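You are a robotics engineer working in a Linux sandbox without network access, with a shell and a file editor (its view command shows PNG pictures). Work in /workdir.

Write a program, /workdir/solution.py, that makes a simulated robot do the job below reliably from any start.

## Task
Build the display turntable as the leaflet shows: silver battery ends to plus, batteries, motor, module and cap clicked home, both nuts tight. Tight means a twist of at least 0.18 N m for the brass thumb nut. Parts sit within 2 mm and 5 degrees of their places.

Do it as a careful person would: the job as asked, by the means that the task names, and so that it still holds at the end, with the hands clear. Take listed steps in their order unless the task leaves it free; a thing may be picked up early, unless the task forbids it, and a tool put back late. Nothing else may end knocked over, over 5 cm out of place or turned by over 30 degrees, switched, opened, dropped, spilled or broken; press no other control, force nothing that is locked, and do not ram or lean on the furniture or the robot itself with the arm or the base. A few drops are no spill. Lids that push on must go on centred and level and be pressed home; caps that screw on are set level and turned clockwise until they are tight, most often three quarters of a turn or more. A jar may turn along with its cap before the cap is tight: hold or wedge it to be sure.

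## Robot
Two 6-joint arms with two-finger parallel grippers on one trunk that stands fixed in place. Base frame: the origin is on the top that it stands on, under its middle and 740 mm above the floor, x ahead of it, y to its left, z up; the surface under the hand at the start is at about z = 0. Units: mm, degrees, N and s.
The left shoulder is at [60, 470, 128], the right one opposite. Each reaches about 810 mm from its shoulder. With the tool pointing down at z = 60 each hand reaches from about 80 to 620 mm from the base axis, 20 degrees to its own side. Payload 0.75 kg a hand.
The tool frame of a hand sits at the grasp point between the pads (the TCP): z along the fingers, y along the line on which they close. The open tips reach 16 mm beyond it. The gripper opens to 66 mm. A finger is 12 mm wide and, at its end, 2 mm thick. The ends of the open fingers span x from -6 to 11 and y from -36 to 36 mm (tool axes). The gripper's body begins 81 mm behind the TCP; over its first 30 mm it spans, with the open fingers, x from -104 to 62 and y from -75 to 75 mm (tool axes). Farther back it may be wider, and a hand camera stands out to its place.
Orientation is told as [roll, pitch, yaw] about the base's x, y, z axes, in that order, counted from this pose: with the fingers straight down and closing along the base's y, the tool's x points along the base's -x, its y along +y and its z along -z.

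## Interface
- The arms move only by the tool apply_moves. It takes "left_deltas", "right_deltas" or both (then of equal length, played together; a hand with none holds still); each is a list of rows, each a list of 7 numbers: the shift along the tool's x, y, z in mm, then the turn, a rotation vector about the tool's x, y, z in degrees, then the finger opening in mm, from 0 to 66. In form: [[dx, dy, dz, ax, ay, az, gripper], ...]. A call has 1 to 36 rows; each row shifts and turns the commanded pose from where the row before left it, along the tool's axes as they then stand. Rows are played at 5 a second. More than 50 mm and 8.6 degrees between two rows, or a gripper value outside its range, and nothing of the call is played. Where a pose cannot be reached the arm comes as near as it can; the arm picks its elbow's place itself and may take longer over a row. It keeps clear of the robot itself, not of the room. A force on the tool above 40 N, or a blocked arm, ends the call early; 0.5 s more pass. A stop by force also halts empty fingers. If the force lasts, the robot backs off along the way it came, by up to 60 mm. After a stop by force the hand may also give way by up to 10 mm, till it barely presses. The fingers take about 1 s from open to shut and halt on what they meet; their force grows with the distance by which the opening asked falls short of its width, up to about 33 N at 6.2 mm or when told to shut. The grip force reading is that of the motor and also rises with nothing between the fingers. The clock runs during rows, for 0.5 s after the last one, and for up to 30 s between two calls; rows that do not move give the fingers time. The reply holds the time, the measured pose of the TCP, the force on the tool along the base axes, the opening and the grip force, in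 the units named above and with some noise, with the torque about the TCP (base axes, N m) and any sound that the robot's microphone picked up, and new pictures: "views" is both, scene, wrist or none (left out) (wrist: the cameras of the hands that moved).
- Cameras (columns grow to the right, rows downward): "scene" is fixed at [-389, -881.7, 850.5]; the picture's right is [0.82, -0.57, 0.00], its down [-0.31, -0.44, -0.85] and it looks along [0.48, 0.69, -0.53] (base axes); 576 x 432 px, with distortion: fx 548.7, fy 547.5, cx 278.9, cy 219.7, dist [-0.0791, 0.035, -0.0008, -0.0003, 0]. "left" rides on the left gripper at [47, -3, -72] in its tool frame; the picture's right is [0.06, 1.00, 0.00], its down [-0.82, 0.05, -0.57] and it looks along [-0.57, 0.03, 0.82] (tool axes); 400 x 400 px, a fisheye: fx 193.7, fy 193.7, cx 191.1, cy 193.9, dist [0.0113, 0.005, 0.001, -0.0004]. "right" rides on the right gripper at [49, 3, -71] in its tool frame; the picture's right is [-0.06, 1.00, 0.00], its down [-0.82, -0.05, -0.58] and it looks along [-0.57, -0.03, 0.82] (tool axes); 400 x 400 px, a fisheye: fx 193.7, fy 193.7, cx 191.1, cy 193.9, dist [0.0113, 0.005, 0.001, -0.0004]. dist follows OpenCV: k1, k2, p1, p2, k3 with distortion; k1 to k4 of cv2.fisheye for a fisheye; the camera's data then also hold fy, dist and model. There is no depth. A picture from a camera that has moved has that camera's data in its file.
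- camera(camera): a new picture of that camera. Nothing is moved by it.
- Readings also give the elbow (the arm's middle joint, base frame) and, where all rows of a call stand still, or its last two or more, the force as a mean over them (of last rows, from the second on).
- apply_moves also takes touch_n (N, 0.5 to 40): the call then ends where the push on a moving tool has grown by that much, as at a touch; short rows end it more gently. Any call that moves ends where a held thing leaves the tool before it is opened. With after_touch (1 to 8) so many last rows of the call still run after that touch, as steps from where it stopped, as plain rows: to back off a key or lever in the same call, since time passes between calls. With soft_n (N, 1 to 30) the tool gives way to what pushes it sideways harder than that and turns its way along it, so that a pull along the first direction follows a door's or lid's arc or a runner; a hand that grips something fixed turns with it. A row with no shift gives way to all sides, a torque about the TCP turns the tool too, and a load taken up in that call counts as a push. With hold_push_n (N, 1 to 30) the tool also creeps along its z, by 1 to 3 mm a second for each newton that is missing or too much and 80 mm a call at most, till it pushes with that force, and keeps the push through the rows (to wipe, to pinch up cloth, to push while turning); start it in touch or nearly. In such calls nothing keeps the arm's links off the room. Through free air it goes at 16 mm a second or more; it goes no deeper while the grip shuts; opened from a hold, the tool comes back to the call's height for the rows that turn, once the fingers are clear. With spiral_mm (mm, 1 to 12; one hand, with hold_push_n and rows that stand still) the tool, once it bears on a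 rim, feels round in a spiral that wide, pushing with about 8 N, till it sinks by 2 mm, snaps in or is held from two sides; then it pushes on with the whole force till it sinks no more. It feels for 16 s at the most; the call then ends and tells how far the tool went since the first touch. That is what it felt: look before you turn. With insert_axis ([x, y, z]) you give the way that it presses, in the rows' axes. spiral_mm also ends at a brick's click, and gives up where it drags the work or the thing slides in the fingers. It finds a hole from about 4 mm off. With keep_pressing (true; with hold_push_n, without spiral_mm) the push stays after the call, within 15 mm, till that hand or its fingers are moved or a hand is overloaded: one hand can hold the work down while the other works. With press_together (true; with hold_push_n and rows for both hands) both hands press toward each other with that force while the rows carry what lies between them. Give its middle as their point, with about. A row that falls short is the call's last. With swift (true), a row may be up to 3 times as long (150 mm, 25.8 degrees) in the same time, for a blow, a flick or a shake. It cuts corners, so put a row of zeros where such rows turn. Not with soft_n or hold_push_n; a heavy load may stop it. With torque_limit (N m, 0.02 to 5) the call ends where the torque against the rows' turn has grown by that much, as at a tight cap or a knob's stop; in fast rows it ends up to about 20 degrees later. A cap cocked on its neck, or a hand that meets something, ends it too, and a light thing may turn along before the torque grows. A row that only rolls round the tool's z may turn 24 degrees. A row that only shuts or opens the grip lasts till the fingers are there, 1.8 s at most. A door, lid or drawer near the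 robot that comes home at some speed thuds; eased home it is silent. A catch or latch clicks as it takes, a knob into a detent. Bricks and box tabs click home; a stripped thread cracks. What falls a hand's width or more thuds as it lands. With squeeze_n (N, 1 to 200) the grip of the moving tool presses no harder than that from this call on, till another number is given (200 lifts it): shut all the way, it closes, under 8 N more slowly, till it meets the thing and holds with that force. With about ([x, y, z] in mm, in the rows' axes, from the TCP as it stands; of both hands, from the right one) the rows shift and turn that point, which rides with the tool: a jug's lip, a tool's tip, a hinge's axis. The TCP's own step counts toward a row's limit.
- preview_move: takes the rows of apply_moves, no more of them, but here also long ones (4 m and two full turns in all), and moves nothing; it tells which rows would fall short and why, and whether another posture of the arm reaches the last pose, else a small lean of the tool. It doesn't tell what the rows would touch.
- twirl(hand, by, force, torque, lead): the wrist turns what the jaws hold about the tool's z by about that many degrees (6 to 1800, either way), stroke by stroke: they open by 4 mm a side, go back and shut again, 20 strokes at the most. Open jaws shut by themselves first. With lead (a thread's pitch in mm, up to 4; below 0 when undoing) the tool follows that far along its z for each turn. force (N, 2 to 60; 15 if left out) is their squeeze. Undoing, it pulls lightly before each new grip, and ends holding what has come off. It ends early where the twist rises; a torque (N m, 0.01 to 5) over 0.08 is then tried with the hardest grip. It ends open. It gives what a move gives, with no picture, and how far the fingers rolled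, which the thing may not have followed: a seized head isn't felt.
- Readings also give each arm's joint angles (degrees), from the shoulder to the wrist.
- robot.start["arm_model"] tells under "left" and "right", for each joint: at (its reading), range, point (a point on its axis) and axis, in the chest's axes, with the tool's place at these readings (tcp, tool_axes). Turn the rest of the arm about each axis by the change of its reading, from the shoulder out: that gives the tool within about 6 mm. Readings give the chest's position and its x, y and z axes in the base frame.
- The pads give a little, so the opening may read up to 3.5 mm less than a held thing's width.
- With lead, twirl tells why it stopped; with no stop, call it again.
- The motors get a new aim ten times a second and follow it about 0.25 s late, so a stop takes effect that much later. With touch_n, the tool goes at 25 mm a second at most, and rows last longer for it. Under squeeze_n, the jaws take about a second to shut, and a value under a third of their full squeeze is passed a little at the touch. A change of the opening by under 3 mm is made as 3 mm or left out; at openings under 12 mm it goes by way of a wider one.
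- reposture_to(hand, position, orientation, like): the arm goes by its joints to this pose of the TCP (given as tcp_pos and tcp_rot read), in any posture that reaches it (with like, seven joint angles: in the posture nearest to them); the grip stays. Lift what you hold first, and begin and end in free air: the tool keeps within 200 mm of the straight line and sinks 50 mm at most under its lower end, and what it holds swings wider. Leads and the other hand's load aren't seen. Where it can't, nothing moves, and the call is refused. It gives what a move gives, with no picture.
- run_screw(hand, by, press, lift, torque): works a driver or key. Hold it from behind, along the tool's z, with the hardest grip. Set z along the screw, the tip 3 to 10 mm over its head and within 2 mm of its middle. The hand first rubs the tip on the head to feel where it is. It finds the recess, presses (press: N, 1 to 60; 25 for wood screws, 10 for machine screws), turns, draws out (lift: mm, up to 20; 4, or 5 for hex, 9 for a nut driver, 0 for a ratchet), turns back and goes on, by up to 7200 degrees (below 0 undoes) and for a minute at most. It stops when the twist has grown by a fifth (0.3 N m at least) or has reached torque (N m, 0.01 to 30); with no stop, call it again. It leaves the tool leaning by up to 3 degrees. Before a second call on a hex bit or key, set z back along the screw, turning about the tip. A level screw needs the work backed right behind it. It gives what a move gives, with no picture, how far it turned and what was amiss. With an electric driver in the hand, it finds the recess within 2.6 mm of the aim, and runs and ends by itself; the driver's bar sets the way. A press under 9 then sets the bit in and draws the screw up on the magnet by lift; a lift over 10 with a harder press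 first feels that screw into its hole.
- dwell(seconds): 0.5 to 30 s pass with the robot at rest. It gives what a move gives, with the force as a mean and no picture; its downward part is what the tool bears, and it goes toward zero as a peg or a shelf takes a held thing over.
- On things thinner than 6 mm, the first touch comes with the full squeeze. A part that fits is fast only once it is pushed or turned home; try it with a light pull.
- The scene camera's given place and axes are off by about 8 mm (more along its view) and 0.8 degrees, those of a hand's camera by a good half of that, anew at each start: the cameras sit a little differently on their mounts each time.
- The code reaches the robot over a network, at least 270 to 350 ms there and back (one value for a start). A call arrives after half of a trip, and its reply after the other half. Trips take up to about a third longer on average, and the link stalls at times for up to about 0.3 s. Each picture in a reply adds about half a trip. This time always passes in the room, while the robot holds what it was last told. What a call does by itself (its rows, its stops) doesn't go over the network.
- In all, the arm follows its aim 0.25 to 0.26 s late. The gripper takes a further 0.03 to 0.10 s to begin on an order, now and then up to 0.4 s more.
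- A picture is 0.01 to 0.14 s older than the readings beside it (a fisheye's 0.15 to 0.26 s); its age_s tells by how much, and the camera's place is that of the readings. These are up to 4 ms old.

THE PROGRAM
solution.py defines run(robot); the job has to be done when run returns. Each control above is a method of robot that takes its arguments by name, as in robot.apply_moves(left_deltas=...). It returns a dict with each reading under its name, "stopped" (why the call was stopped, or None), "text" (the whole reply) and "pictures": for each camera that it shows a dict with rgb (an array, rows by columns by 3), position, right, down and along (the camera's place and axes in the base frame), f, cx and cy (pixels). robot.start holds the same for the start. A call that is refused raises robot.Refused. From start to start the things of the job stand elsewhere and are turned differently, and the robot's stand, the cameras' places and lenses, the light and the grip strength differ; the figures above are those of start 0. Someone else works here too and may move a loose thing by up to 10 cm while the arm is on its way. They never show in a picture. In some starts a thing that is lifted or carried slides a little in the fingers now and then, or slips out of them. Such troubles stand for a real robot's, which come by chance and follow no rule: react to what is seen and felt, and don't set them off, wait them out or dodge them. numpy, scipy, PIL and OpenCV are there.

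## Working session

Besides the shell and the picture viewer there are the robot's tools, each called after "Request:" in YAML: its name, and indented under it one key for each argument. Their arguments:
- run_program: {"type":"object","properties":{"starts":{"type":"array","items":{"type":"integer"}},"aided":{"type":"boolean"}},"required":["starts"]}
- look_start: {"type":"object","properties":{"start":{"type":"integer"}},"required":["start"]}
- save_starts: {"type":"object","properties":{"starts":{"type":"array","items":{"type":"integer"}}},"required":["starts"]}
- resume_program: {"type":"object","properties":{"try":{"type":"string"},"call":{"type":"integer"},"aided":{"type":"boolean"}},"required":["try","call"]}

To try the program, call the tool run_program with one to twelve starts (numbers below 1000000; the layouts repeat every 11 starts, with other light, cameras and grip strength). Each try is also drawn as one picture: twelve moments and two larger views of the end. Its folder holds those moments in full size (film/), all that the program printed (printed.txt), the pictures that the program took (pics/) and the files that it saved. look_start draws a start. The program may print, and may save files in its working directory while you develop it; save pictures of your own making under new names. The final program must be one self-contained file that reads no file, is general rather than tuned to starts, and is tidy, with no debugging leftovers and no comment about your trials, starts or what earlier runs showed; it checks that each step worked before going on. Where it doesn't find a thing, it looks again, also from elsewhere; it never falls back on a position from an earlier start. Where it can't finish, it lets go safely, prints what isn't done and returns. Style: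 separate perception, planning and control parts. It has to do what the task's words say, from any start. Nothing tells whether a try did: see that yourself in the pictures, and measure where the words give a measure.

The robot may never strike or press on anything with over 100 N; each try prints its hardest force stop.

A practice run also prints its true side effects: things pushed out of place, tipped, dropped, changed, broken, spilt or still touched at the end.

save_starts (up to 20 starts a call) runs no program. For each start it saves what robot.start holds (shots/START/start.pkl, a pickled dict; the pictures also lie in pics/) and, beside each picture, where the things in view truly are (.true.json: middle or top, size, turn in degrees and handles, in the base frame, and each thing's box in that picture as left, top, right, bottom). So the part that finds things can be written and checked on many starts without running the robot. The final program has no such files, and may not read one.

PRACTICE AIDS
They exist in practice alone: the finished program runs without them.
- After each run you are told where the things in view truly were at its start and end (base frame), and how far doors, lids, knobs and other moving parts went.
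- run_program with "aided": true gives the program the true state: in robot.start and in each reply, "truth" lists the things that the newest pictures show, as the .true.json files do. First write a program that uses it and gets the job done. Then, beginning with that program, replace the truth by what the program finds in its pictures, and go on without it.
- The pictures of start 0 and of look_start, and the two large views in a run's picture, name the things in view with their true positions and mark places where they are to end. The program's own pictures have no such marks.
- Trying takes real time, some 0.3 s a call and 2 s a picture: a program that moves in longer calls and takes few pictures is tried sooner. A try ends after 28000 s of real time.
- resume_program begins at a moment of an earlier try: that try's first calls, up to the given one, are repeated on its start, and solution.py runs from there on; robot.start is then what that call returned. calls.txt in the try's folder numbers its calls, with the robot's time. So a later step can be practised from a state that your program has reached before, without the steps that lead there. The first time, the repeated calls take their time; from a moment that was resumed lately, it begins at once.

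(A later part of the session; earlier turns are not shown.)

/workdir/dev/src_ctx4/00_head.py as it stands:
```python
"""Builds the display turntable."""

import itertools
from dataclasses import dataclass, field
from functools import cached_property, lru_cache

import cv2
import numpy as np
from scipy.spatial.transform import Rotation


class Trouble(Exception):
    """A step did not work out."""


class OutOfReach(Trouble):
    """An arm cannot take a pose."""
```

```bash
cd /workdir; cat src/70_builder.py
```

```text
class Handler:
    """Picks parts up, brings them to places and lets them go."""

    # Where to try, in mm from the aim, when a part does not go on.
    PECKS = [0 * X, 0 * X, *(1.6 * circle(6)[[0, 3, 1, 4, 2, 5]])]
    FEELING, PUSHING, PRESSING = 3.0, 25.0, 33.0  # N

    def __init__(self, crew, scout):
        self.crew, self.scout = crew, scout
        self.origin = None  # where the last part was picked up

    @property
    def workplace(self):
        return self.crew.workplace

    def pick(self, arm, part, grip):
        kind, workplace = part.kind, self.workplace
        workplace.mishaps.append(part.pose @ grip)
        hover = within_reach(workplace, arm, moved(part.pose @ grip, 45 * Z))
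        opening = widest_opening(workplace, hover, kind, (30, 20, 14, 9), part)
        self._follow_part(part, self.crew.travel(arm, hover, opening, look=True))
        goal = part.pose @ grip
        arm.go(moved(goal, 20 * Z), widest_opening(workplace, goal, kind, (16, 12, 9), part), stride=14)
        arm.approach(goal, PAD, (14, 8, 3, 0))
        self._follow_part(part, arm.look())
        goal = part.pose @ grip
        miss = carry(inverse(arm.hand) @ goal, PAD) - PAD
        log("  miss", miss, arm.force)
        if abs(miss[2]) > 3.5:
            raise Trouble(f"the fingers do not get down to the {kind.name}")
        if abs(miss[0]) > 1.5 or abs(miss[1]) > 2.5:
            arm.steer(goal, PAD, 0 * Z, by_wrist=True)
        before = inverse(arm.hand) @ part.pose
        opening = arm.opening
        arm.set_opening(0)
        picture = arm.look()
        log("  closed", arm.width, arm.squeeze, arm.force)
        if not -3.5 < arm.width - kind.width < 1.5:
            arm.set_opening(opening)
            raise Trouble(f"the fingers missed the {kind.name}")
        workplace.forget(part)
        arm.load, arm.grasp, self.origin = kind, squared_up(kind, before), part.pose
        self.check_load(arm, picture)
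        arm.grasp = arm.held
        self.check_load(arm, arm.rise(30, look=True))
        workplace.mishaps.pop()

    @staticmethod
    def _follow_part(part, picture):
        seen = track(part, picture)
        if seen is None:
            raise Trouble(f"the {part.kind.name} has moved")
        part.pose = seen

    @staticmethod
    def check_load(arm, picture):
        """Makes sure that the part is still in the hand, and finds how it sits there."""
        if arm.has_lost_load():
            raise Trouble(f"the {arm.load.name} has slipped out")
        arm.held, has_slid = find_in_hand(arm.load, arm.grasp, picture)
        if has_slid:
            log("  SLID")
            arm.grasp = arm.held

    def bring(self, arm, target, symmetry, height):
        """Takes the load to some height over a target; returns the turn of the target it chose."""
        kind = arm.load
        hands = [turned @ inverse(arm.held) for turned in turns_of(target, symmetry)]
        goal = easiest(self.workplace, arm, hands, kind.width + 4, slack=2.0)[1]
        if goal is None:
            raise Trouble(f"the {kind.name} cannot be put there as it is held")
        target = goal @ arm.held
        picture = self.crew.travel(arm, within_reach(self.workplace, arm, moved(goal, height * Z)), look=True)
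        self.check_load(arm, picture)
        return target, picture

    def put_down(self, arm, spot):
        """Stands the load on a free spot."""
        target, _ = self.bring(arm, spot, 1 if spot is self.origin else 24, 32)
        arm.approach(target @ inverse(arm.held), arm.held[:3, 3], (25, 18, 13, 9, 6))
        self.let_down(arm)

    def let_down(self, arm):
        """Lowers the load where it is till something bears it, and lets it go."""
        kind, place = arm.load, arm.hand @ arm.held
        floor = self.workplace.floor(place[:3, 3])
        arm.heard = ""
        arm.lower(moved(arm.hand, (floor - place[2, 3]) * Z), arm.held[:3, 3], self.FEELING, enough=-6)
        place = arm.hand @ arm.held
        self.release(arm)
        self.workplace.note([Part(kind, shift(*place[:2, 3], floor) @ spin(heading(place[:3, 0])))])

    def release(self, arm):
        opening = widest_opening(self.workplace, arm.hand, arm.load, (16, 12, 9, 6))
        arm.load = None
        arm.relax()
        arm.set_opening(opening)
        arm.rise(30)

    def insert(self, arm, seat, standing_off=0.0):
        """Puts the load into its seat on the chassis, or on it if it stands off by so much.

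        Returns the turn of the seat that it chose.
        """
        kind, workplace = arm.load, self.workplace
        target, picture = self.bring(arm, workplace.chassis @ seat, kind.symmetry,
                                     kind.guide + (32 if kind.radius > 50 else 24))
        seat = inverse(workplace.chassis) @ target
        for peck in self.PECKS:
            self.scout.check_chassis([picture], [(kind.shape, arm.hand @ arm.held)])
            with suppress(Stopped):
                if self._enter(arm, moved(workplace.chassis @ seat, peck), standing_off):
                    self.release(arm)
                    return seat
            height = arm.height_over(target @ inverse(arm.held), arm.held[:3, 3])
            picture = arm.rise(max(kind.guide + 24 - height, 2), look=True)
            self.check_load(arm, picture)
        raise Trouble(f"the {kind.name} does not go into its place")

    def _enter(self, arm, target, standing_off):
        """Lets the load down on a target, and pushes it if it has to click; tells whether it went on."""
        kind = arm.load
        arm.approach(target @ inverse(arm.held), arm.held[:3, 3], kind.guide + np.array((20, 15, 11)))
        self.check_load(arm, arm.look())
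        goal, point = target @ inverse(arm.held), arm.held[:3, 3]
        arm.approach(goal, point, kind.guide + np.array((8.5, 6.5, 4.5, 3, 1.5)))
        log("  at", carry(arm.hand, point) - carry(goal, point))
        arm.heard = ""
        height = arm.lower(goal, point, self.FEELING, -3 if kind.clicks else standing_off - 2)
        log("  down", height, arm.heard)
        if arm.has_lost_load() or height > (kind.guide - 1.5 if kind.clicks else standing_off + 2.5):
            return False
        if kind.clicks:
            self._push(arm, goal, point, self.PUSHING)
        return True

    @staticmethod
    def _push(arm, goal, point, force):
        """Pushes down till something clicks or that force is reached."""
        with suppress(Stopped):
            arm.lower(goal, point, force, -4)
        log("  pushed", carry(arm.hand, point) - carry(goal, point), arm.force, arm.heard)

    def press_home(self, arm, kind, seat):
        """Presses a part that stands in its seat with the shut fingertips."""
        crown = self.workplace.chassis @ seat @ shift(*kind.crown)
        hands = [turned @ spin(90) @ pitch(lean) @ pose(POINTING_DOWN) @ shift(*-Fingers.TIP)
                 for turned in turns_of(crown, kind.grip_turns) for lean in LEANS[:5]]
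        goal = easiest(self.workplace, arm, hands, 0, slack=2.0)[1]
        if goal is None:
            raise Trouble(f"the {kind.name} cannot be pressed")
        self.crew.travel(arm, within_reach(self.workplace, arm, moved(goal, (kind.guide + 24) * Z)), 0)
        arm.approach(goal, Fingers.TIP, kind.guide + np.array((17, 11, 6, 3, 1)))
        arm.heard = ""
        self._push(arm, goal, Fingers.TIP, self.PRESSING)
        height = arm.height_over(goal, Fingers.TIP)
        arm.relax()
        arm.rise(25)
        if "snap" not in arm.heard and height > 1.5:
            raise Trouble(f"the {kind.name} does not click home")


class NutDriver:
    """Turns a thumb nut down its stud with the wrist, and tight."""

    STROKE = 300.0       # degrees
    SINKS = 0.8          # mm a stroke
    START = 6.0          # mm over the plate, where the thread takes the nut
    TIGHT = 0.31         # N m as read; a third of it is the wrist's own friction
    AMPLE = 0.36
    GRIP = np.array([0.0, 0.0, Fingers.TIP_Z + NUT.tips])  # the nut's underside, from the tool

    def __init__(self, crew, scout, seat):
        self.crew, self.scout, self.seat = crew, scout, seat
        self.arm = crew.nearest(self.foot)

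    @property
    def foot(self):
        return carry(self.crew.workplace.chassis, self.seat[:3, 3])

    def drive(self):
        self.run_down(np.clip(self.height(), 0.3, self.START))
        twist = self.tighten()
        if self.height() > 2.5 or twist < self.TIGHT:
            raise Trouble("the nut is not tight")
        return True

    def height(self):
        """How far the nut stands over the plate."""
        error = self.scout.seat_error(self.arm, NUT, self.seat, play=self.START)
        if error is None:
            raise Trouble("the nut is not to be seen on its stud")
        return error[2]

    def hand_at(self, height, roll):
        return aimed(self.arm, self.foot + height * Z, self.GRIP, roll)

    def come_down(self, height, roll):
        arm, goal = self.arm, self.hand_at(height, roll)
        hover = within_reach(self.crew.workplace, arm, moved(goal, 26 * Z))
        self.crew.travel(arm, hover, NUT.width + 14)
        arm.approach(goal, self.GRIP, (16, 12, 7, 2))

    def grip(self, height):
        arm = self.arm
        arm.settle(self.hand_at(height, roll_of(arm, arm.hand)), self.GRIP)
        arm.set_opening(0)
        if not -3.5 < arm.width - NUT.width < 1.5:
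            self.let_go()
            raise Trouble("the fingers missed the nut")
        arm.play([arm.joints + arm.sag + arm.bearing_down(5, self.GRIP)])

    def let_go(self):
        self.arm.play([self.arm.joints + self.arm.sag], NUT.width + 9, still=2)

    def run_down(self, height):
        """Turns the nut till it meets resistance."""
        arm = self.arm
        self.come_down(height, self.STROKE / 2)
        for _ in range(12):
            self.grip(height)
            arm.roll(self.STROKE, rate=23 if height > 2 else 12, torque_limit=0.08)
            snug = bool(arm.reply["stopped"])
            log("  stroke", height, carry(arm.hand, self.GRIP) - self.foot, arm.joints[5], arm.torque[2], arm.width, snug)
            self.let_go()
            if snug:
                return arm.rise(20)
            height = max(height - self.SINKS, 0.3)
            arm.roll(-self.STROKE)
        arm.rise(20)
        raise Trouble("the nut does not run down its thread")

    def tighten(self):
        """Short twists, since the hand rolls off a nut that no longer turns; returns the hardest."""
        arm, hardest = self.arm, 0.0
        self.come_down(0.3, 30)
        for _ in range(4):
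            self.grip(0.3)
            for _ in range(3):
                arm.roll(5, rate=3, still=0)
                log("  twist", arm.torque[2], (arm.aim - arm.joints) @ arm.chain.clockwise, carry(arm.hand, self.GRIP) - self.foot, arm.width)
                hardest = max(hardest, arm.torque[2])
            self.let_go()
            if hardest > self.AMPLE:
                break
        arm.rise(20)
        return hardest


class Builder:
    """Works through the leaflet, step by step."""

    def __init__(self, robot):
        self.crew = Crew(robot)
        self.scout = Scout(self.crew)
        self.handler = Handler(self.crew, self.scout)
        self.steps = list(LEAFLET)
        self.surveys = 0

    @property
    def workplace(self):
        return self.crew.workplace

    def build(self):
        self.scout.get_bearings()
        self.scout.survey()
        while self.steps:
            self.install(*self.steps[0])
            self.steps.pop(0)

    def install(self, kind, seat):
        if kind is PLATTER:
            seat = seat @ self.persist(self.scout.square_turn, 3)
        arm, seat = self.persist(lambda: self.deliver(kind, seat), 10)
        if kind.clicks and "snap" not in arm.heard:
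            self.persist(lambda: self.handler.press_home(arm, kind, seat) or True, 3)
        if kind is NUT:
            self.persist(NutDriver(self.crew, self.scout, seat).drive, 3)
        else:
            error = self.scout.seat_error(arm, kind, seat)
            if error is None or length(error[:3]) > 2.5 or length(error[3:]) > 6:
                log("NOT SEATED?")
        self.workplace.built.append(Part(kind, self.workplace.chassis @ seat))
        self.workplace.loose = [part for part in self.workplace.loose if self.workplace.needed(part.kind)]

    def persist(self, action, attempts):
        """Repeats an action till it returns a result."""
        last = None
        for _ in range(attempts):
            try:
                result = action()
                if result is not None:
                    return result
            except Trouble as trouble:
                print(f"Trying again: {trouble}.")
                log("TROUBLE", trouble)
                last = trouble
                self.empty_hands()
        raise last or Trouble("a part does not get nearer to its seat")

    def deliver(self, kind, seat):
        """Takes a part toward its seat; once it is there, returns the arm and the seat's turn."""
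        arm, part = self.choose(kind, seat)
        part = self.scout.inspect(arm, part)
        way = plan_delivery(self.workplace, arm, self.crew.arms, part, self.workplace.chassis @ seat)
        log("PLAN", kind.name, arm.side, way.cost, way.grip is not None and angle_between(way.grip[:3, 2], -Z), way.stopover is not None and way.stopover[:3, 3])
        if way.grip is None:
            raise Trouble(f"no way to grip the {kind.name} is free")
        self.handler.pick(arm, part, way.grip)
        if way.stopover is not None:
            return self.handler.put_down(arm, way.stopover)
        return arm, self.handler.insert(arm, seat, NutDriver.START if kind is NUT else 0.0)

    def choose(self, kind, seat):
        """The arm and the part that suit a step best."""
        for _ in range(2):
            if not self.workplace.candidates(kind):
                self.surveys += 1
                self.scout.survey(stagger=(0.0, 1.0, -1.0, 0.5)[self.surveys % 4])
        pairs = [(arm, part) for part in self.workplace.candidates(kind) for arm in self.crew.arms]
        if not pairs:
            raise Trouble(f"no {kind.name} is to be seen")
        target = self.workplace.chassis @ seat

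        def cost(pair):
            arm, part = pair
            direct = plan_carry(self.workplace, arm, part, target, kind.symmetry, 2 * RELAY_COST).cost
            return min(direct, RELAY_COST + 1 + length(part.position - arm.chain.shoulder) / 200)

        return min(pairs, key=cost)

    def empty_hands(self):
        """After a trouble: puts down a part that is still held, and notes where a lost one fell."""
        for arm in self.crew.arms:
            spots = free_spots(self.workplace, Part(arm.load, arm.hand), [arm])[:3] if arm.load else []
            for spot in [*spots, self.handler.origin]:
                if arm.load and not arm.has_lost_load():
                    with suppress(Trouble):
                        self.handler.put_down(arm, spot)
            if arm.has_lost_load():
                below = (arm.hand @ arm.grasp)[:3, 3] * (X + Y)
                self.workplace.loose.append(Part(arm.load, shift(*below[:2], self.workplace.floor(below))))
                log("LOST", arm.load.name, arm.hand[:3, 3], carry(inverse(self.workplace.chassis), below))
                arm.load = None
            elif arm.load:
                self.handler.let_down(arm)

    def withdraw(self):
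        with suppress(Trouble):
            self.empty_hands()
        for arm in self.crew.arms:
            with suppress(Trouble):
                self.crew.park(arm)


def run(robot):
    builder = Builder(robot)
    try:
        builder.build()
    except (Trouble, robot.Refused) as trouble:
        print(f"Stopped: {trouble}.")
        print("Not done:", ", ".join(kind.name for kind, _ in builder.steps))
    if builder.workplace:
        builder.withdraw()
```

```bash
cd /workdir; cat src/60_crew.py src/40_planning.py
```

```text
class Crew:
    """Both arms in the workplace: one works while the other keeps out of its way."""

    def __init__(self, robot):
        self.arms = [Arm(robot, side) for side in ("left", "right")]
        self.workplace = None

    def nearest(self, point):
        return min(self.arms, key=lambda arm: length(point - arm.chain.shoulder))

    def get_clear(self, arm, opening):
        """Lifts a hand till it is in free air, with its fingers as they are and at that opening."""
        widest = max(opening, arm.width)
        heights = np.arange(0, 121, 15)
        height = next((up for up in heights if loaded_clearance(
            self.workplace, arm, moved(arm.hand, up * Z), widest) > (4 if arm.knows_aim else 15)), heights[-1])
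        if height:
            arm.rise(height)
        if not arm.knows_aim:
            arm.reposture(arm.aim)

    def move(self, arm, goal, opening=None, look=False):
        opening = arm.opening if opening is None else opening
        self.get_clear(arm, opening)
        return arm.follow(plan_travel(self.workplace, arm, goal, opening), opening, look)

    def park(self, arm):
        if length((arm.hand - rest_pose(arm))[:3, 3]) > 50:
            self.move(arm, rest_pose(arm))

    def travel(self, arm, goal, opening=None, look=False):
        for other in self.arms:
            if other is not arm:
                self.park(other)
        return self.move(arm, goal, opening, look)

    def view(self, arm, point, offset, roll, lean=(0, 0, 0)):
        """A list with a picture of a point, or an empty one if the arm cannot get there."""
        hand = viewpoint(self.workplace, arm, point, np.array(offset, float), roll, np.array(lean, float))
        try:
            return [] if hand is None else [self.travel(arm, hand, 66, look=True)]
        except Trouble as trouble:
            log("  no view", trouble)
            return []

    def close_views(self, arm, point, large=False):
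        """Pictures of a point from two sides."""
        roll = np.clip(roll_of(arm, arm.hand), -90, 90)
        offsets = [(30, 0, 120), (30, 0, 95)] if large else [(0, 0, 70), (10, 0, 55)]
        pictures = self.view(arm, point, offsets[0], roll)
        for side in (-np.copysign(1, roll), np.copysign(1, roll)):
            if len(pictures) < 2:
                pictures += self.view(arm, point, offsets[1], roll + 85 * side)
        if not pictures:
            raise Trouble(f"the {arm.side} arm gets no view of {point.round()}")
        return pictures


class Scout:
    """Takes the cameras round the workplace and keeps the knowledge of it up to date."""

    # Views of the chassis that tell most about an arm: roll, distance and lean.
    CALIBRATION_VIEWS = [(0, 150, (0, 0, 0)), (70, 140, (0, 0, 0)), (140, 140, (0, 0, 0)),
                         (30, 170, (0, 14, 0)), (0, 130, (20, 0, 0)), (0, 130, (-20, 0, 0)),
                         (-30, 120, (0, -24, 0)), (-70, 140, (0, 0, 0)), (-140, 140, (0, 0, 0))]

    def __init__(self, crew):
        self.crew = crew

    @property
    def workplace(self):
        return self.crew.workplace

    def get_bearings(self):
        """Calibrates both arms on the chassis and gives them one frame."""
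        left, right = self.crew.arms
        for arm in (left, right):
            self._learn_fingers(arm, arm.picture())
            arm.reposture(arm.solve(rest_pose(arm)))
        for arm in (right, left):
            self._calibrate(arm)
        right.chain.relocate(left.calibration.chassis @ inverse(right.calibration.chassis))

    @staticmethod
    def _learn_fingers(arm, picture):
        fit = find_fingers(picture)
        if fit:
            arm.calibration.add_fingers(picture, fit)
            arm.calibration.solve()

    def _calibrate(self, arm):
        calibration, side = arm.calibration, np.sign(arm.chain.shoulder[1])
        self._learn_fingers(arm, arm.play([], 66, still=3, look=True))
        for x, y in ((340, 90), (330, 20), (260, 60), (400, 160), (260, 160)):
            hand = aimed(arm, np.array([x, y * side, BOARD_TOP]), (35, 0, 200), 25 * side)
            while arm.chain.stretch(hand) > 0.97:
                hand = moved(hand, -10 * outward(arm, hand[:3, 3]))
            picture = arm.go(hand, look=True)
            fit = search_chassis(picture, chassis_guesses(picture))
            if fit:
                break
        else:
            raise Trouble(f"the {arm.side} hand's camera does not find the chassis")
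        calibration.add_chassis(picture, fit)
        calibration.solve()
        for roll, distance, lean in self.CALIBRATION_VIEWS:
            self.crew.workplace = Workplace(calibration.chassis)
            for picture in self.crew.view(arm, carry(calibration.chassis, DECK * Z), (35, 0, distance), roll, lean):
                if not calibration.finger_views:
                    self._learn_fingers(arm, picture)
                    picture.locate(calibration)
                fit = (search_chassis(picture, [calibration.chassis])
                       or search_chassis(picture, chassis_guesses(picture)))
                if fit:
                    calibration.add_chassis(picture, fit)
                    calibration.solve()
        log("calibrated", arm.side, calibration.values, len(calibration.chassis_views), len(calibration.finger_views))
        if len(calibration.chassis_views) < 4 or not calibration.finger_views:
            raise Trouble(f"the {arm.side} arm could not be calibrated")
        self.crew.workplace = Workplace(calibration.chassis)
        if arm.side == "right":
            self.crew.park(arm)

    def survey(self, stagger=0.0):
        """Looks over the whole bench for the parts that are still needed."""
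        points, pictures = survey_points(self.workplace, stagger), []
        for arm in self.crew.arms:
            share = [point for point in points if self.crew.nearest(point) is arm]
            for point in share[::1 if arm.side == "left" else -1]:
                pictures += self.crew.view(arm, point, (20, 0, 155), 60 * stagger)
        self.workplace.loose = []
        self.workplace.note(take_stock(self.workplace, pictures, [kind for kind, _ in LEAFLET]))
        log("SURVEY", len(pictures), [(p.kind.name, p.position.round().tolist(), round(p.score, 2)) for p in self.workplace.loose])

    def look_around(self, kind, point):
        """Searches the surroundings of a point for a kind of part."""
        arm, pictures = self.crew.nearest(point), []
        for roll, offset in ((-110, (-10, 0, 125)), (0, (-10, 0, 125)), (110, (-10, 0, 125))):
            pictures += self.crew.view(arm, point, offset, roll)
        self.workplace.note(take_stock(self.workplace, pictures, [kind]))

    def inspect(self, arm, part):
        """Takes a close look at a part and its neighbours; returns the part as it is now."""
        kind, spot = part.kind, part.middle
        pictures = self.crew.close_views(arm, part.position + kind.height * Z, kind.radius > 50)
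        kinds = {other.kind for other in self.workplace.loose if length(other.middle - spot) < 220}
        found = take_stock(self.workplace, pictures, kinds, spot)
        log("  inspect", arm.side, [(p.kind.name, p.position.round(1).tolist(), round(tilt_of(p.pose)), round(p.score, 2)) for p in found])
        self.workplace.forget(part)
        self.workplace.note(found)
        same = [other for other in found if other.kind is kind and length(other.middle - spot) < 30]
        if not same:
            if not any(other.kind is kind or other.overlaps(part) for other in found) and part.score > 0.45:
                self.look_around(kind, spot)
            raise Trouble(f"the {kind.name} is not where it was seen")
        return max(same, key=lambda other: other.score)

    def check_chassis(self, pictures, hiders=()):
        """Follows small shifts of the chassis; tells whether the pictures show it."""
        chassis = refit_chassis(self.workplace, pictures, hiders)
        if chassis is not None:
            self.workplace.move_chassis(chassis)
        return chassis is not None

    def seat_error(self, arm, kind, seat, play=0.0):
        """The six-vector by which a part is off its seat, or None if a close look does not show it there.

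        `play` is how far over the seat it may stand.
        """
        top = carry(self.workplace.chassis @ seat, kind.height * Z)
        pictures = self.crew.close_views(arm, top, kind.radius > 50)
        self.check_chassis(pictures, [(kind.shape, self.workplace.chassis @ seat)])
        fit = max((find_in_seat(self.workplace, kind, seat @ shift(0, 0, up), pictures)
                   for up in np.arange(0, play + 1, 3)), key=lambda fit: fit.score)
        return gap(self.workplace.chassis @ seat, fit.pose) if fit.score > 0.3 else None

    def square_turn(self):
        """How the square that takes the platter is turned on the chassis."""
        gear = next(part for part in self.workplace.built if part.kind is RED)
        top = carry(gear.pose, 48 * Z)
        pictures = self.crew.close_views(self.crew.nearest(top), top)
        self.check_chassis(pictures)
        return spin(heading((inverse(self.workplace.chassis) @ find_square(gear.pose, pictures))[:3, 0]))
# =====================================================================================
# Planning
# =====================================================================================

PAD = Fingers.PAD
LEANS = (0, 7, -7, 14, -14, 21, -21, 28, -28, 36, -36, 45, -45, 55, -55)
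HAND_BODY = np.array([(x, y, -78.0) for x in np.linspace(-104, 66, 11) for y in np.linspace(-75, 75, 9)]
                     + [(x, y, z) for x in (-104, 80) for y in (-75, 0, 75) for z in (-115, -170)]
                     + [(x, y, -62.0) for x in (35, 50, 65) for y in (-18, 0, 18)])
RELAY_COST = 5.0


@lru_cache
def hand_points(opening):
    """Points on the hand, and the room that each needs."""
    points = np.vstack([Fingers(opening).surface(), HAND_BODY])
    return points, np.clip(1.0 + 0.07 * (Fingers.TIP_Z - points[:, 2]), 1.0, 8.0)


def hand_clearance(workplace, hand, opening, but=None):
    points, room = hand_points(round(opening))
    return float((workplace.distance(carry(hand, points), but) - room).min())


def widest_opening(workplace, hand, kind, margins, but=None):
    """A part's width with the first of these margins that leaves the fingers clear."""
    openings = [min(kind.width + margin, 66) for margin in margins]
    return next((opening for opening in openings if hand_clearance(workplace, hand, opening, but) > 2.5),
                openings[-1])


def elbow_room(workplace, arm, joints):
    return workplace.from_wall(arm.chain.elbow_corners(joints)).min() - 14


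def posture(workplace, arm, hand):
    """The joint angles for a pose, or None if it is out of reach or the elbow has no room."""
    joints = arm.solve(hand)
    return joints if joints is not None and elbow_room(workplace, arm, joints) > 0 else None


def outward(arm, point):
    return unit((point - arm.chain.shoulder) * (X + Y))


def roll_of(arm, hand):
    """How far a hand is turned from the arm's own direction."""
    return wrap(heading(np.cross(hand[:3, 1], Z)) - heading(outward(arm, hand[:3, 3])))


def aimed(arm, point, offset, roll, lean=(0, 0, 0)):
    """The pose of a hand that points down, rolled and leant, with a point at that offset from it."""
    rotation = turn(lean) @ turn(Z * (heading(outward(arm, point)) + roll)) @ POINTING_DOWN
    return pose(rotation, point - rotation @ offset)


def rest_pose(arm):
    return pose(POINTING_DOWN, arm.chain.shoulder + (280, -30 * np.sign(arm.chain.shoulder[1]), 92))


def viewpoint(workplace, arm, point, offset, roll, lean=(0, 0, 0)):
    """A clear pose that is as near as can be to the aimed one, or None."""
    changes = itertools.product((0, 8, -8, 16, -16, 24, -24, 32, 40), (0, 30, -30), (0, 25, 50))
    for tip, swing, back in sorted(changes, key=lambda c: abs(c[0]) + 0.5 * abs(c[1]) + 0.6 * c[2]):
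        hand = aimed(arm, point, offset + back * Z, roll + swing, lean + tip * np.cross(outward(arm, point), Z))
        if (arm.chain.stretch(hand) < 0.97 and hand_clearance(workplace, hand, 66) > 10
                and posture(workplace, arm, hand) is not None and not arm.meets_own_body(hand)):
            return hand
    return None


def survey_points(workplace, stagger):
    """Points of the bench to look at, in rows across the mat."""
    points = []
    for row, y in enumerate(np.arange(-400, 560, 180) + 90 * stagger):
        xs = np.array([-170, -10, 140]) + 45 * stagger
        points += [carry(workplace.mat, (x, y, BOARD_TOP)) for x in xs[::(-1) ** row]
                   if abs(y) > 130 or x < -80]
    return points


def grip_of(kind, yaw, lean):
    """The hand's pose in a part's frame."""
    height = kind.tips + 7 * abs(np.sin(lean * RAD)) + (Fingers.TIP_Z - PAD[2]) * np.cos(lean * RAD)
    return spin(yaw) @ shift(0, 0, height) @ pitch(lean) @ pose(POINTING_DOWN) @ shift(*-PAD)


def strain(arm, hand):
    """A quick measure of how awkward a pose is for an arm."""
    stretch = arm.chain.stretch(moved(hand, 20 * Z))
    if stretch > 0.988:
        return np.inf
    roll = roll_of(arm, hand)
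    return ((max(stretch - 0.92, 0) / 0.04) ** 2 + (angle_between(hand[:3, 2], -Z) / 16) ** 2
            + (roll / 150) ** 2 + (max(abs(roll) - 140, 0) / 15) ** 2)


def crowding(workplace, arm, hand, opening, but=None, slack=0.0):
    """A measure of how near the hand comes to other things; infinite if it cannot be there."""
    raised = moved(hand, 15 * Z)
    clearance = hand_clearance(workplace, hand, opening, but)
    if (clearance < -slack or posture(workplace, arm, raised) is None or arm.solve(hand) is None
            or any(arm.meets_own_body(moved(hand, up * Z)) for up in (0, 22, 45))):
        return np.inf
    above = hand_clearance(workplace, raised, opening, but)
    mishaps = sum(abs(gap(hand, other)).max() < 12 for other in workplace.mishaps)
    return 3 * max(1 - clearance / 2, 0) ** 2 + 6 * max(1 - above / 10, 0) ** 2 + 2 * mishaps


def easiest(workplace, arm, hands, opening, but=None, slack=0.0):
    """The cost of the best of these poses of the hand, and that pose or None."""
    best = np.inf, None
    for cost, hand in sorted(((strain(arm, hand), hand) for hand in hands), key=lambda item: item[0]):
        if cost >= best[0]:
            break
        cost += crowding(workplace, arm, hand, opening, but, slack)
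        if cost < best[0]:
            best = cost, hand
    return best


def turns_of(target, symmetry):
    return [target @ spin(k * 360 / symmetry) for k in range(symmetry)]


@dataclass
class Carry:
    """A way to take a part somewhere: to its seat or, for another grip, to a stopover."""
    cost: float = np.inf
    grip: np.ndarray = None
    stopover: np.ndarray = None


def plan_carry(workplace, arm, part, target, symmetry, bound=np.inf, but=None):
    """The grip with which an arm best takes a part to a target pose or a symmetric one."""
    kind, best, but = part.kind, Carry(bound), but or part
    yaws = np.arange(kind.grip_turns) * 360 / kind.grip_turns
    options = []
    for lean in LEANS:
        for first in yaws[yaws < 360 / symmetry]:
            grips = [grip_of(kind, yaw, lean) for yaw in yaws[(yaws - first) % (360 / symmetry) == 0]]
            ends = ([part.pose @ grip for grip in grips],
                    [turned @ grips[0] for turned in turns_of(target, symmetry)])
            least = sum(min(strain(arm, hand) for hand in hands) for hands in ends)
            options.append((least + (lean / 20) ** 2, lean, ends))
    for least, lean, (takes, puts) in sorted(options, key=lambda option: option[0]):
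        if least >= best.cost:
            break
        taking, hand = easiest(workplace, arm, takes, kind.width + 9, but)
        if taking < best.cost:
            cost = taking + easiest(workplace, arm, puts, kind.width + 6, but)[0] + (lean / 20) ** 2
            if cost < best.cost:
                best = Carry(cost, inverse(part.pose) @ hand)
    return best if best.grip is not None else Carry()


def free_spots(workplace, part, arms):
    """Level places before the robot with room for a part; those that suit these arms come first."""
    radius, spots = max(part.kind.radius, 16), []
    disc = np.vstack([share * radius * circle(16) for share in (0.3, 0.65, 1)])
    for x, y in itertools.product(np.arange(115, 480, 12), np.arange(-120, 121, 15)):
        floors = workplace.floor((x, y, 0) + (radius + 6) * circle(16))
        spot = np.array([x, y, floors[0]])
        cost = sum(strain(arm, aimed(arm, spot, 20 * Z, 0)) for arm in arms)
        if np.ptp(floors) == 0 and cost < np.inf and workplace.could_lie_at(spot + radius * X):
            room = workplace.room(spot + disc + 6 * Z, part).min()
            if room > 7:
                spots.append((cost + 3 * (1 - room / 40) ** 2 + (max(170 - x, 0) / 60) ** 2, spot))
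    chosen = []
    for _, spot in sorted(spots, key=lambda item: item[0]):
        if all(length(spot - other) > 30 for other in chosen):
            chosen.append(spot)
    return [shift(*spot) for spot in chosen]


def plan_delivery(workplace, arm, arms, part, target):
    """How an arm best starts a part on its way to a target, straight or by way of a stopover."""
    symmetry = part.kind.symmetry
    best = plan_carry(workplace, arm, part, target, symmetry)
    for second in arms:
        for spot in free_spots(workplace, part, {arm, second})[:3] if best.cost > RELAY_COST + 1 else ():
            bound = best.cost - RELAY_COST
            last = plan_carry(workplace, second, Part(part.kind, spot), target, symmetry, bound, part)
            if last.cost < bound:
                first = plan_carry(workplace, arm, part, spot, 24, bound - last.cost)
                if first.cost < np.inf:
                    best = Carry(first.cost + last.cost + RELAY_COST, first.grip, spot)
    return best


def within_reach(workplace, arm, hand):
    """That pose, or else the nearest one toward or away from the shoulder that the arm can take."""
    away = outward(arm, hand[:3, 3])
    for _ in range(60):
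        if arm.chain.stretch(hand) > 0.985:
            hand = moved(hand, -4 * away)
        elif arm.chain.stretch(hand) < 0.75 and posture(workplace, arm, hand) is None:
            hand = moved(hand, 8 * away)
        else:
            break
    return hand


def loaded_clearance(workplace, arm, hand, opening):
    """How clear of everything a hand and what it holds would be at that pose."""
    if arm.load is None:
        return hand_clearance(workplace, hand, opening)
    skin = carry(hand @ arm.held, arm.load.shape.skin)
    return min(hand_clearance(workplace, hand, arm.width), workplace.distance(skin).min())


def plan_travel(workplace, arm, goal, opening):
    """Joint angles along the lowest way to a pose that keeps the hand and its load clear."""
    start = arm.hand
    needed = min(loaded_clearance(workplace, arm, end, opening) for end in (start, goal)) - 1
    best = -np.inf, None
    low, high = sorted((start[2, 3], goal[2, 3]))
    for height in [low, *(high + np.arange(0, 180, 20))]:
        stops = [within_reach(workplace, arm, moved(end, (height - end[2, 3]) * Z))
                 for end in (start, goal) if height > end[2, 3] + 3] + [goal]
        way = arm.route(stops)
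        if way is None:
            continue
        margin = np.inf
        for joints in way:
            hand = arm.calibration.hand(joints)
            aside = min(length((hand - end)[:2, 3]) + length(gap(hand, end)[3:]) for end in (start, goal))
            margin = min(margin, elbow_room(workplace, arm, joints) + 4,
                         loaded_clearance(workplace, arm, hand, opening) - min(needed + 0.5 * aside, 22))
        if margin >= 0:
            return way
        best = max(best, (margin, way), key=lambda item: item[0])
    log("  tight travel", best[0])
    if best[0] < -12:
        raise Trouble(f"the {arm.side} arm finds no clear way to {goal[:3, 3].round()}")
    return best[1]
```

```bash
cd /workdir; cat src/00_head.py src/05_log.py src/20_kit.py src/25_workplace.py src/15_chain.py
```

```text
"""Builds the display turntable.

The file has five parts: geometry, the kit and its workplace, perception, planning and control.
"""

import itertools
from contextlib import suppress
from dataclasses import dataclass
from functools import cached_property, lru_cache

import cv2
import numpy as np
from scipy.spatial.transform import Rotation


class Trouble(Exception):
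    """A step did not work out."""


class Stopped(Trouble):
    """The robot ended a move early."""
_LOG = []


def log(*words):
    np.set_printoptions(precision=2, suppress=True, linewidth=200)
    if not _LOG:
        _LOG.append(open("out.txt", "w"))
    print(*(f"{w:.2f}" if isinstance(w, float) else w for w in words), file=_LOG[0], flush=True)
# =====================================================================================
# The kit: its parts, their places as the leaflet shows them, and the workplace
# =====================================================================================

BOARD_TOP = 10.0
BOARD_SIZE = np.array([300.0, 800.0])
DECK = 19.0
POST_TOP = 68.0
STUD_TOP = 83.0
STUDS = [(-58.0, 78.0), (58.0, -78.0)]
HOLDERS = [(18.0, 61.1), (-20.0, 61.1)]
SOCKET = (54.0, 19.8)
MOTOR_RING = (-36.2, -10.0)
SHAFTS = {"white": (-28.45, -40.05, 39.0), "yellow": (-1.0, -54.55, 44.0),
          "blue": (18.0, -30.0, 49.0), "red": (0.0, 0.0, 54.0)}
PIN_LENGTH = 16.0


def chassis_shape():
    paint = DECK + 0.15
    solids = [box((150.3, 190.4), 13, 18.2, edges="tsbo"),
              box((22.6, 36.3), paint, paint, SOCKET, "t"),
              box((18.6, 32.3), paint, paint, SOCKET, "t"),
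              rod(8.9, paint, paint, (SOCKET[0], SOCKET[1] - 8.1), "t"),
              rod(32, DECK, DECK + 8.3, MOTOR_RING, "")]
    for x, y in HOLDERS:
        solids += [box((8.7, 8.7), paint, paint, (x, 26.6), "t"),
                   box((12.8, 52), DECK, 22.6, (x, y), "")]
        solids += [box((14.6, 3), DECK, 35, (x, y + end), "tso") for end in (27.8, -27.8)]
        solids += [box((21, 6.3), DECK, 30.2, (x, y + end), "") for end in (18, -18)]
    for x, y, top in SHAFTS.values():
        solids += [rod(8.8, DECK, top, (x, y)), rod(4, top, top + PIN_LENGTH, (x, y), "")]
    for x, y in itertools.product((58, -58), (78, -78)):
        solids.append(rod(11.75, DECK, POST_TOP, (x, y), "ts"))
    solids += [rod(6, POST_TOP, STUD_TOP, at, "") for at in STUDS]
    return Shape(solids, spacing=2.5, swell=0.001)


CHASSIS = chassis_shape()

PLATE_TOP = POST_TOP + 4
SEATS = 50.0 * circle(12)[[3, 7, 11], :2]
PLATE_HOLES = [(78.0, 58.0), (-78.0, -58.0)]


def plate_shape():
    solids = [box((190, 150), 0, 3, edges="tbo", clear=True), rod(40, 3, 14.5, edges="tb"),
              rod(16, 14.5, 14.5, edges="t")]
    solids += [rod(19.6, 3, 6, at, "t") for at in SEATS] + [rod(14, 6, 6, at, "t") for at in SEATS]
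    return Shape(solids, spacing=2.5)


def ring(radius, height):
    return radius * circle(8) + height * Z


@dataclass(frozen=True, eq=False)
class Kind:
    """A kind of part. Its frame stands at the middle of its underside."""
    name: str
    shape: Shape
    spots: dict           # points of it by their paint; it is searched for by the first paint
    patch: float          # radius of the patch of that paint
    width: float          # between the jaws
    tips: float           # height of the fingertips when it is gripped
    guide: float          # height over its seat at which it meets what it goes on
    least_score: float = 0.35
    crown: tuple = None   # where it is pressed, if it has to click home
    symmetry: int = 24    # in so many turns it fits its seat
    grip_turns: int = 24  # in so many turns it can be gripped

    @property
    def paint(self):
        return next(iter(self.spots))

    @property
    def patch_middle(self):
        return np.mean(self.spots[self.paint], 0)

    @property
    def clicks(self):
        return self.crown is not None

    @property
    def is_round(self):
        return self.symmetry > 1

    @property
    def radius(self):
        return np.linalg.norm(self.shape.skin[:, :2], axis=1).max()

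    @property
    def height(self):
        return self.shape.skin[:, 2].max()


def gear(paint, diameter, name):
    shape = Shape([rod(diameter, 0, 3.8, edges="tbo"), rod(13, 3.8, 14, edges="t"),
                   rod(4.2, 14, 14, edges="t")], grain=1.0)
    return Kind(name, shape, {paint: ring(16, 3.8)}, 24, 13, 5.5, PIN_LENGTH)


BATTERY = Kind(
    "battery", LaidShape(Shape([rod(14, -24.3, 8.8), rod(14, 8.8, 24.4, edges="ts")]), 7),
    {"green": [(-18, 0, 7), (-8, 0, 7), (2, 0, 7)], "pale": [(15, 0, 7), (19, 0, 7)]},
    10, 14, 3.6, 8, crown=(0, 0, 14), symmetry=1, grip_turns=2)
MODULE = Kind(
    "module", Shape([box((31.7, 17.7), 0, 14.6), rod(9.9, 14.6, 17.5, (8, 0), "t")]),
    {"teal": [(x, y, 12) for x in (-10, -3) for y in (-4, 4)], "pale": [(8, 0, 17.5)]},
    13, 18, 4.5, 7, crown=(-7, 0, 14.6), symmetry=1, grip_turns=2)
MOTOR = Kind(
    "motor", Shape([rod(24.6, 0, 18), rod(14.2, 18, 25, edges="t")]),
    {"yellow": ring(3.5, 25), "pale": ring(10, 18)}, 7, 25, 12, 9, crown=(0, 0, 25))
WHITE = gear("pale", 47.8, "white gear")
YELLOW = gear("yellow", 47.5, "yellow gear")
BLUE = gear("blue", 49.35, "blue gear")
RED = Kind(
    "red gear", Shape([rod(56.6, 0, 3.6, edges="tbo"), rod(13.6, 3.6, 31, edges="ts"),
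                       rod(11, 31, 48.7, edges=""), rod(4.2, 48.7, 58, edges="ts")], grain=0.5),
    {"red": ring(19, 3.6)}, 28, 14, 15, PIN_LENGTH)
PLATE = Kind(
    "top plate", plate_shape(), {"black": ring(14, 14.5)}, 20, 40, 4.5, 36, symmetry=1)
NUT = Kind(
    "nut", Shape([rod(25.5, 4.2, 13), rod(6.6, 13, 13, edges="t"), rod(14, 0, 4.2, edges="")]),
    {"yellow": ring(8, 13)}, 13, 26, 4.0, STUD_TOP - PLATE_TOP)
BALL = Kind(
    "ball", Shape([Solid("ball", 0, 0, 1.75, 12.25, (10.5, 10.5), "")]),
    {"pale": ring(2, 7)}, 5.5, 14, 3.8, 4)
PLATTER = Kind(
    "platter", Shape([rod(139.7, 0, 5, edges="tbo"), rod(131.8, 5, 5, edges="t"),
                      rod(119.6, 5, 5, edges="t"), rod(34.3, 5, 16.5, edges="t"),
                      box((10.1, 10.1), 16.5, 16.5, edges="t")], spacing=2.0),
    {"black": ring(42, 5), "pale": ring(63, 5)}, 60, 34, 6.5, 18, symmetry=4)
CAP = Kind("cap", Shape([rod(21, 0, 13.5)]), {"pale": ring(5, 13.5)}, 11, 22, 4.0, 10,
           crown=(0, 0, 13.5))

PLATE_SEAT = shift(0, 0, PLATE_TOP - 3) @ spin(-90)
LEAFLET = [
    *((BATTERY, shift(x, y, 23.2) @ spin(-90)) for x, y in HOLDERS),
    (MODULE, shift(*SOCKET, DECK) @ spin(-90)),
    (MOTOR, shift(*MOTOR_RING, DECK)),
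    *((kind, shift(x, y, top + 1))
      for kind, (x, y, top) in zip((WHITE, YELLOW, BLUE, RED), SHAFTS.values())),
    (PLATE, PLATE_SEAT),
    *((NUT, shift(x, y, PLATE_TOP)) for x, y in STUDS),
    *((BALL, PLATE_SEAT @ shift(x, y, 3)) for x, y in SEATS),
    (PLATTER, shift(0, 0, PLATE_TOP + 14)),
    (CAP, shift(0, 0, PLATE_TOP + 30.5)),
]
SQUARE_SHAFT = Shape([box((8.8, 8.8), 31, 48.7, edges="ts"), RED.shape.solids[-1]])
MAT = Shape([box(BOARD_SIZE, 0, BOARD_TOP)])
LEAFLET_STAND = Shape([box((100, 440), -60, 330, (50, 0))])
STAND_PLACE = shift(170, 0, 0) @ pitch(31)  # from the mat's middle
WALL = 640.0                                # to the left of the mat's middle
MAST = Shape([rod(90, 0, 600)])
PEDESTAL = Shape([rod(206, 0, 80), rod(70, 80, 150)])
ROBOT_BODY = [(MAST, np.eye(4)), (PEDESTAL, shift(60, 470, 0)), (PEDESTAL, shift(60, -470, 0))]
GROUND_DOUBT = 2.5


@dataclass(eq=False)
class Part:
    kind: Kind
    pose: np.ndarray
    score: float = 1.0

    @property
    def position(self):
        return self.pose[:3, 3]

    @property
    def middle(self):
        return carry(self.pose, self.kind.patch_middle)

    def overlaps(self, other):
        return length((self.middle - other.middle)[:2]) < max(self.kind.patch, other.kind.patch, 9) + 3


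class Workplace:
    """Where everything is, as last seen."""

    def __init__(self, chassis):
        self.chassis = self.mat = chassis
        self.loose, self.built = [], []
        self.mishaps = []  # poses of a hand at which a grip has failed

    def move_chassis(self, chassis):
        for part in self.built:
            part.pose = chassis @ inverse(self.chassis) @ part.pose
        self.chassis = chassis

    def note(self, parts):
        """Takes in new sightings, in place of what was thought to lie there."""
        self.loose = [old for old in self.loose if not any(map(old.overlaps, parts))] + parts

    def forget(self, part):
        self.loose = [other for other in self.loose if other is not part]

    def needed(self, kind):
        """How many parts of a kind are still to be fitted."""
        return sum(k is kind for k, _ in LEAFLET) - sum(part.kind is kind for part in self.built)

    def candidates(self, kind):
        """The best sightings of a kind, as many as are needed."""
        parts = [part for part in self.loose if part.kind is kind]
        return sorted(parts, key=lambda part: -part.score)[:self.needed(kind)]

    def floor(self, points):
        on_mat = (abs(carry(inverse(self.mat), points)[..., :2]) < BOARD_SIZE / 2).all(-1)
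        return BOARD_TOP * on_mat

    def from_wall(self, points):
        return WALL - carry(inverse(self.mat), points)[..., 1]

    def could_lie_at(self, point):
        """Whether a point is on the open bench, off the leaflet and the robot's own feet."""
        x, y, _ = carry(inverse(self.mat), point)
        on_bench = 40 < point[0] and x < 330 and -560 < y < WALL - 15
        on_leaflet = x > 162 and abs(y) < 228
        on_robot = any(shape.distance(carry(inverse(frame), [point * (X + Y)])) < 4 for shape, frame in ROBOT_BODY)
        return on_bench and not on_leaflet and not on_robot

    def assembly(self):
        return [(CHASSIS, self.chassis)] + [(part.kind.shape, part.pose) for part in self.built]

    def furniture(self):
        return [(LEAFLET_STAND, self.mat @ STAND_PLACE), *ROBOT_BODY]

    def room(self, points, but=None):
        """How far each point is from the nearest thing, up to 40 mm."""
        distance = np.minimum(self.from_wall(points), 40.0)
        loose = [(part.kind.shape, part.pose) for part in self.loose if part is not but]
        for shape, frame in self.assembly() + self.furniture() + loose:
            local = carry(inverse(frame), points)
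            near = ((local > shape.skin.min(0) - 40) & (local < shape.skin.max(0) + 40)).all(1)
            if near.any():
                distance[near] = np.minimum(distance[near], shape.distance(local[near]))
        return distance

    def distance(self, points, but=None):
        """How far each point is from the nearest thing or the ground."""
        local = carry(inverse(self.mat), points) + GROUND_DOUBT * Z
        return np.minimum(self.room(points, but), np.minimum(local[:, 2], MAT.distance(local)))
JOINTS = [0, 1, 3, 4, 5, 6]


class Chain:
    """An arm's kinematics."""

    def __init__(self, start, side):
        model = start["arm_model"][side]
        chest = np.array(start["chest position"], float)
        self.rest = np.array(model["at"], float)[JOINTS]
        self.limits = np.array(model["range"], float)[JOINTS]
        self.points = np.array(model["point"], float)[JOINTS] + chest
        self.axes = unit(np.array(model["axis"], float)[JOINTS])
        self.tool = pose(Rotation.from_matrix(np.array(model["tool_axes"]).T).as_matrix(),
                         np.array(model["tcp"]) + chest)
        self.base = np.eye(4)
        self.clockwise = np.eye(6)[5] * np.sign(self.axes[5] @ self.tool[:3, 2])
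        self.wrist = carry(inverse(self.tool), self.points[4])
        self.span = length(self.points[2] - self.shoulder) + length(self.points[4] - self.points[2])

    @property
    def shoulder(self):
        return self.points[1]

    def relocate(self, change):
        """Corrects where the arm stands."""
        self.base, self.tool = change @ self.base, change @ self.tool
        self.points, self.axes = carry(change, self.points), self.axes @ change[:3, :3].T

    def links(self, joints):
        """The joints' axes and points, and the tool's pose."""
        rotation, offset = np.eye(3), np.zeros(3)
        axes, points = np.empty((6, 3)), np.empty((6, 3))
        for k in range(6):
            axes[k], points[k] = rotation @ self.axes[k], rotation @ self.points[k] + offset
            rotation = rotation @ turn(self.axes[k] * (joints[k] - self.rest[k]))
            offset = points[k] - rotation @ self.points[k]
        return axes, points, pose(rotation, offset) @ self.tool

    def forward(self, joints):
        return self.links(joints)[2]

    def jacobian(self, joints, point=(0, 0, 0)):
        """Shift of a point of the tool, and the tool's turn, per degree of each joint."""
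        axes, points, tool = self.links(joints)
        return np.vstack([np.cross(axes, carry(tool, point) - points).T * RAD, axes.T]), tool

    def elbow_corners(self, joints):
        """The outer corners of the bent upper arm."""
        axes, points, _ = self.links(joints)
        upward = turn(axes[1] * -12.2) @ unit(points[2] - points[1])
        return points[1] + 317 * upward + np.outer((70, -70), axes[1])

    def stretch(self, frame):
        """The share of its full length that the arm needs for that pose."""
        return length(carry(frame, self.wrist) - self.shoulder) / self.span

    def inverse(self, frame, seed=None):
        """Joint angles for a pose, or None if it is out of reach."""
        if self.stretch(frame) > 0.998:
            return None
        joints = self._seed(frame) if seed is None else np.array(seed, float)
        for _ in range(25):
            jacobian, tool = self.jacobian(joints)
            error = np.r_[frame[:3, 3] - tool[:3, 3], turn_of(frame[:3, :3] @ tool[:3, :3].T)]
            if abs(error).max() < 2e-3:
                joints[5] = wrap(joints[5]) if seed is None else joints[5]
                return joints
            step = np.linalg.lstsq(jacobian, error, rcond=None)[0]
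            joints = joints + step * min(1.0, 25 / abs(step).max())
        return None

    def _seed(self, frame):
        bearing = heading(carry(frame, self.wrist) - self.shoulder)
        joints = np.array([bearing * self.axes[0, 2], 15.0, 85.0, 0.0, 80.0, 0.0])
        axes, _, tool = self.links(joints)
        level = turn_between(frame[:3, 2], tool[:3, 2]) @ frame[:3, 0]
        joints[5] = np.arctan2(np.cross(tool[:3, 0], level) @ axes[5], tool[:3, 0] @ level) / RAD
        return joints
```

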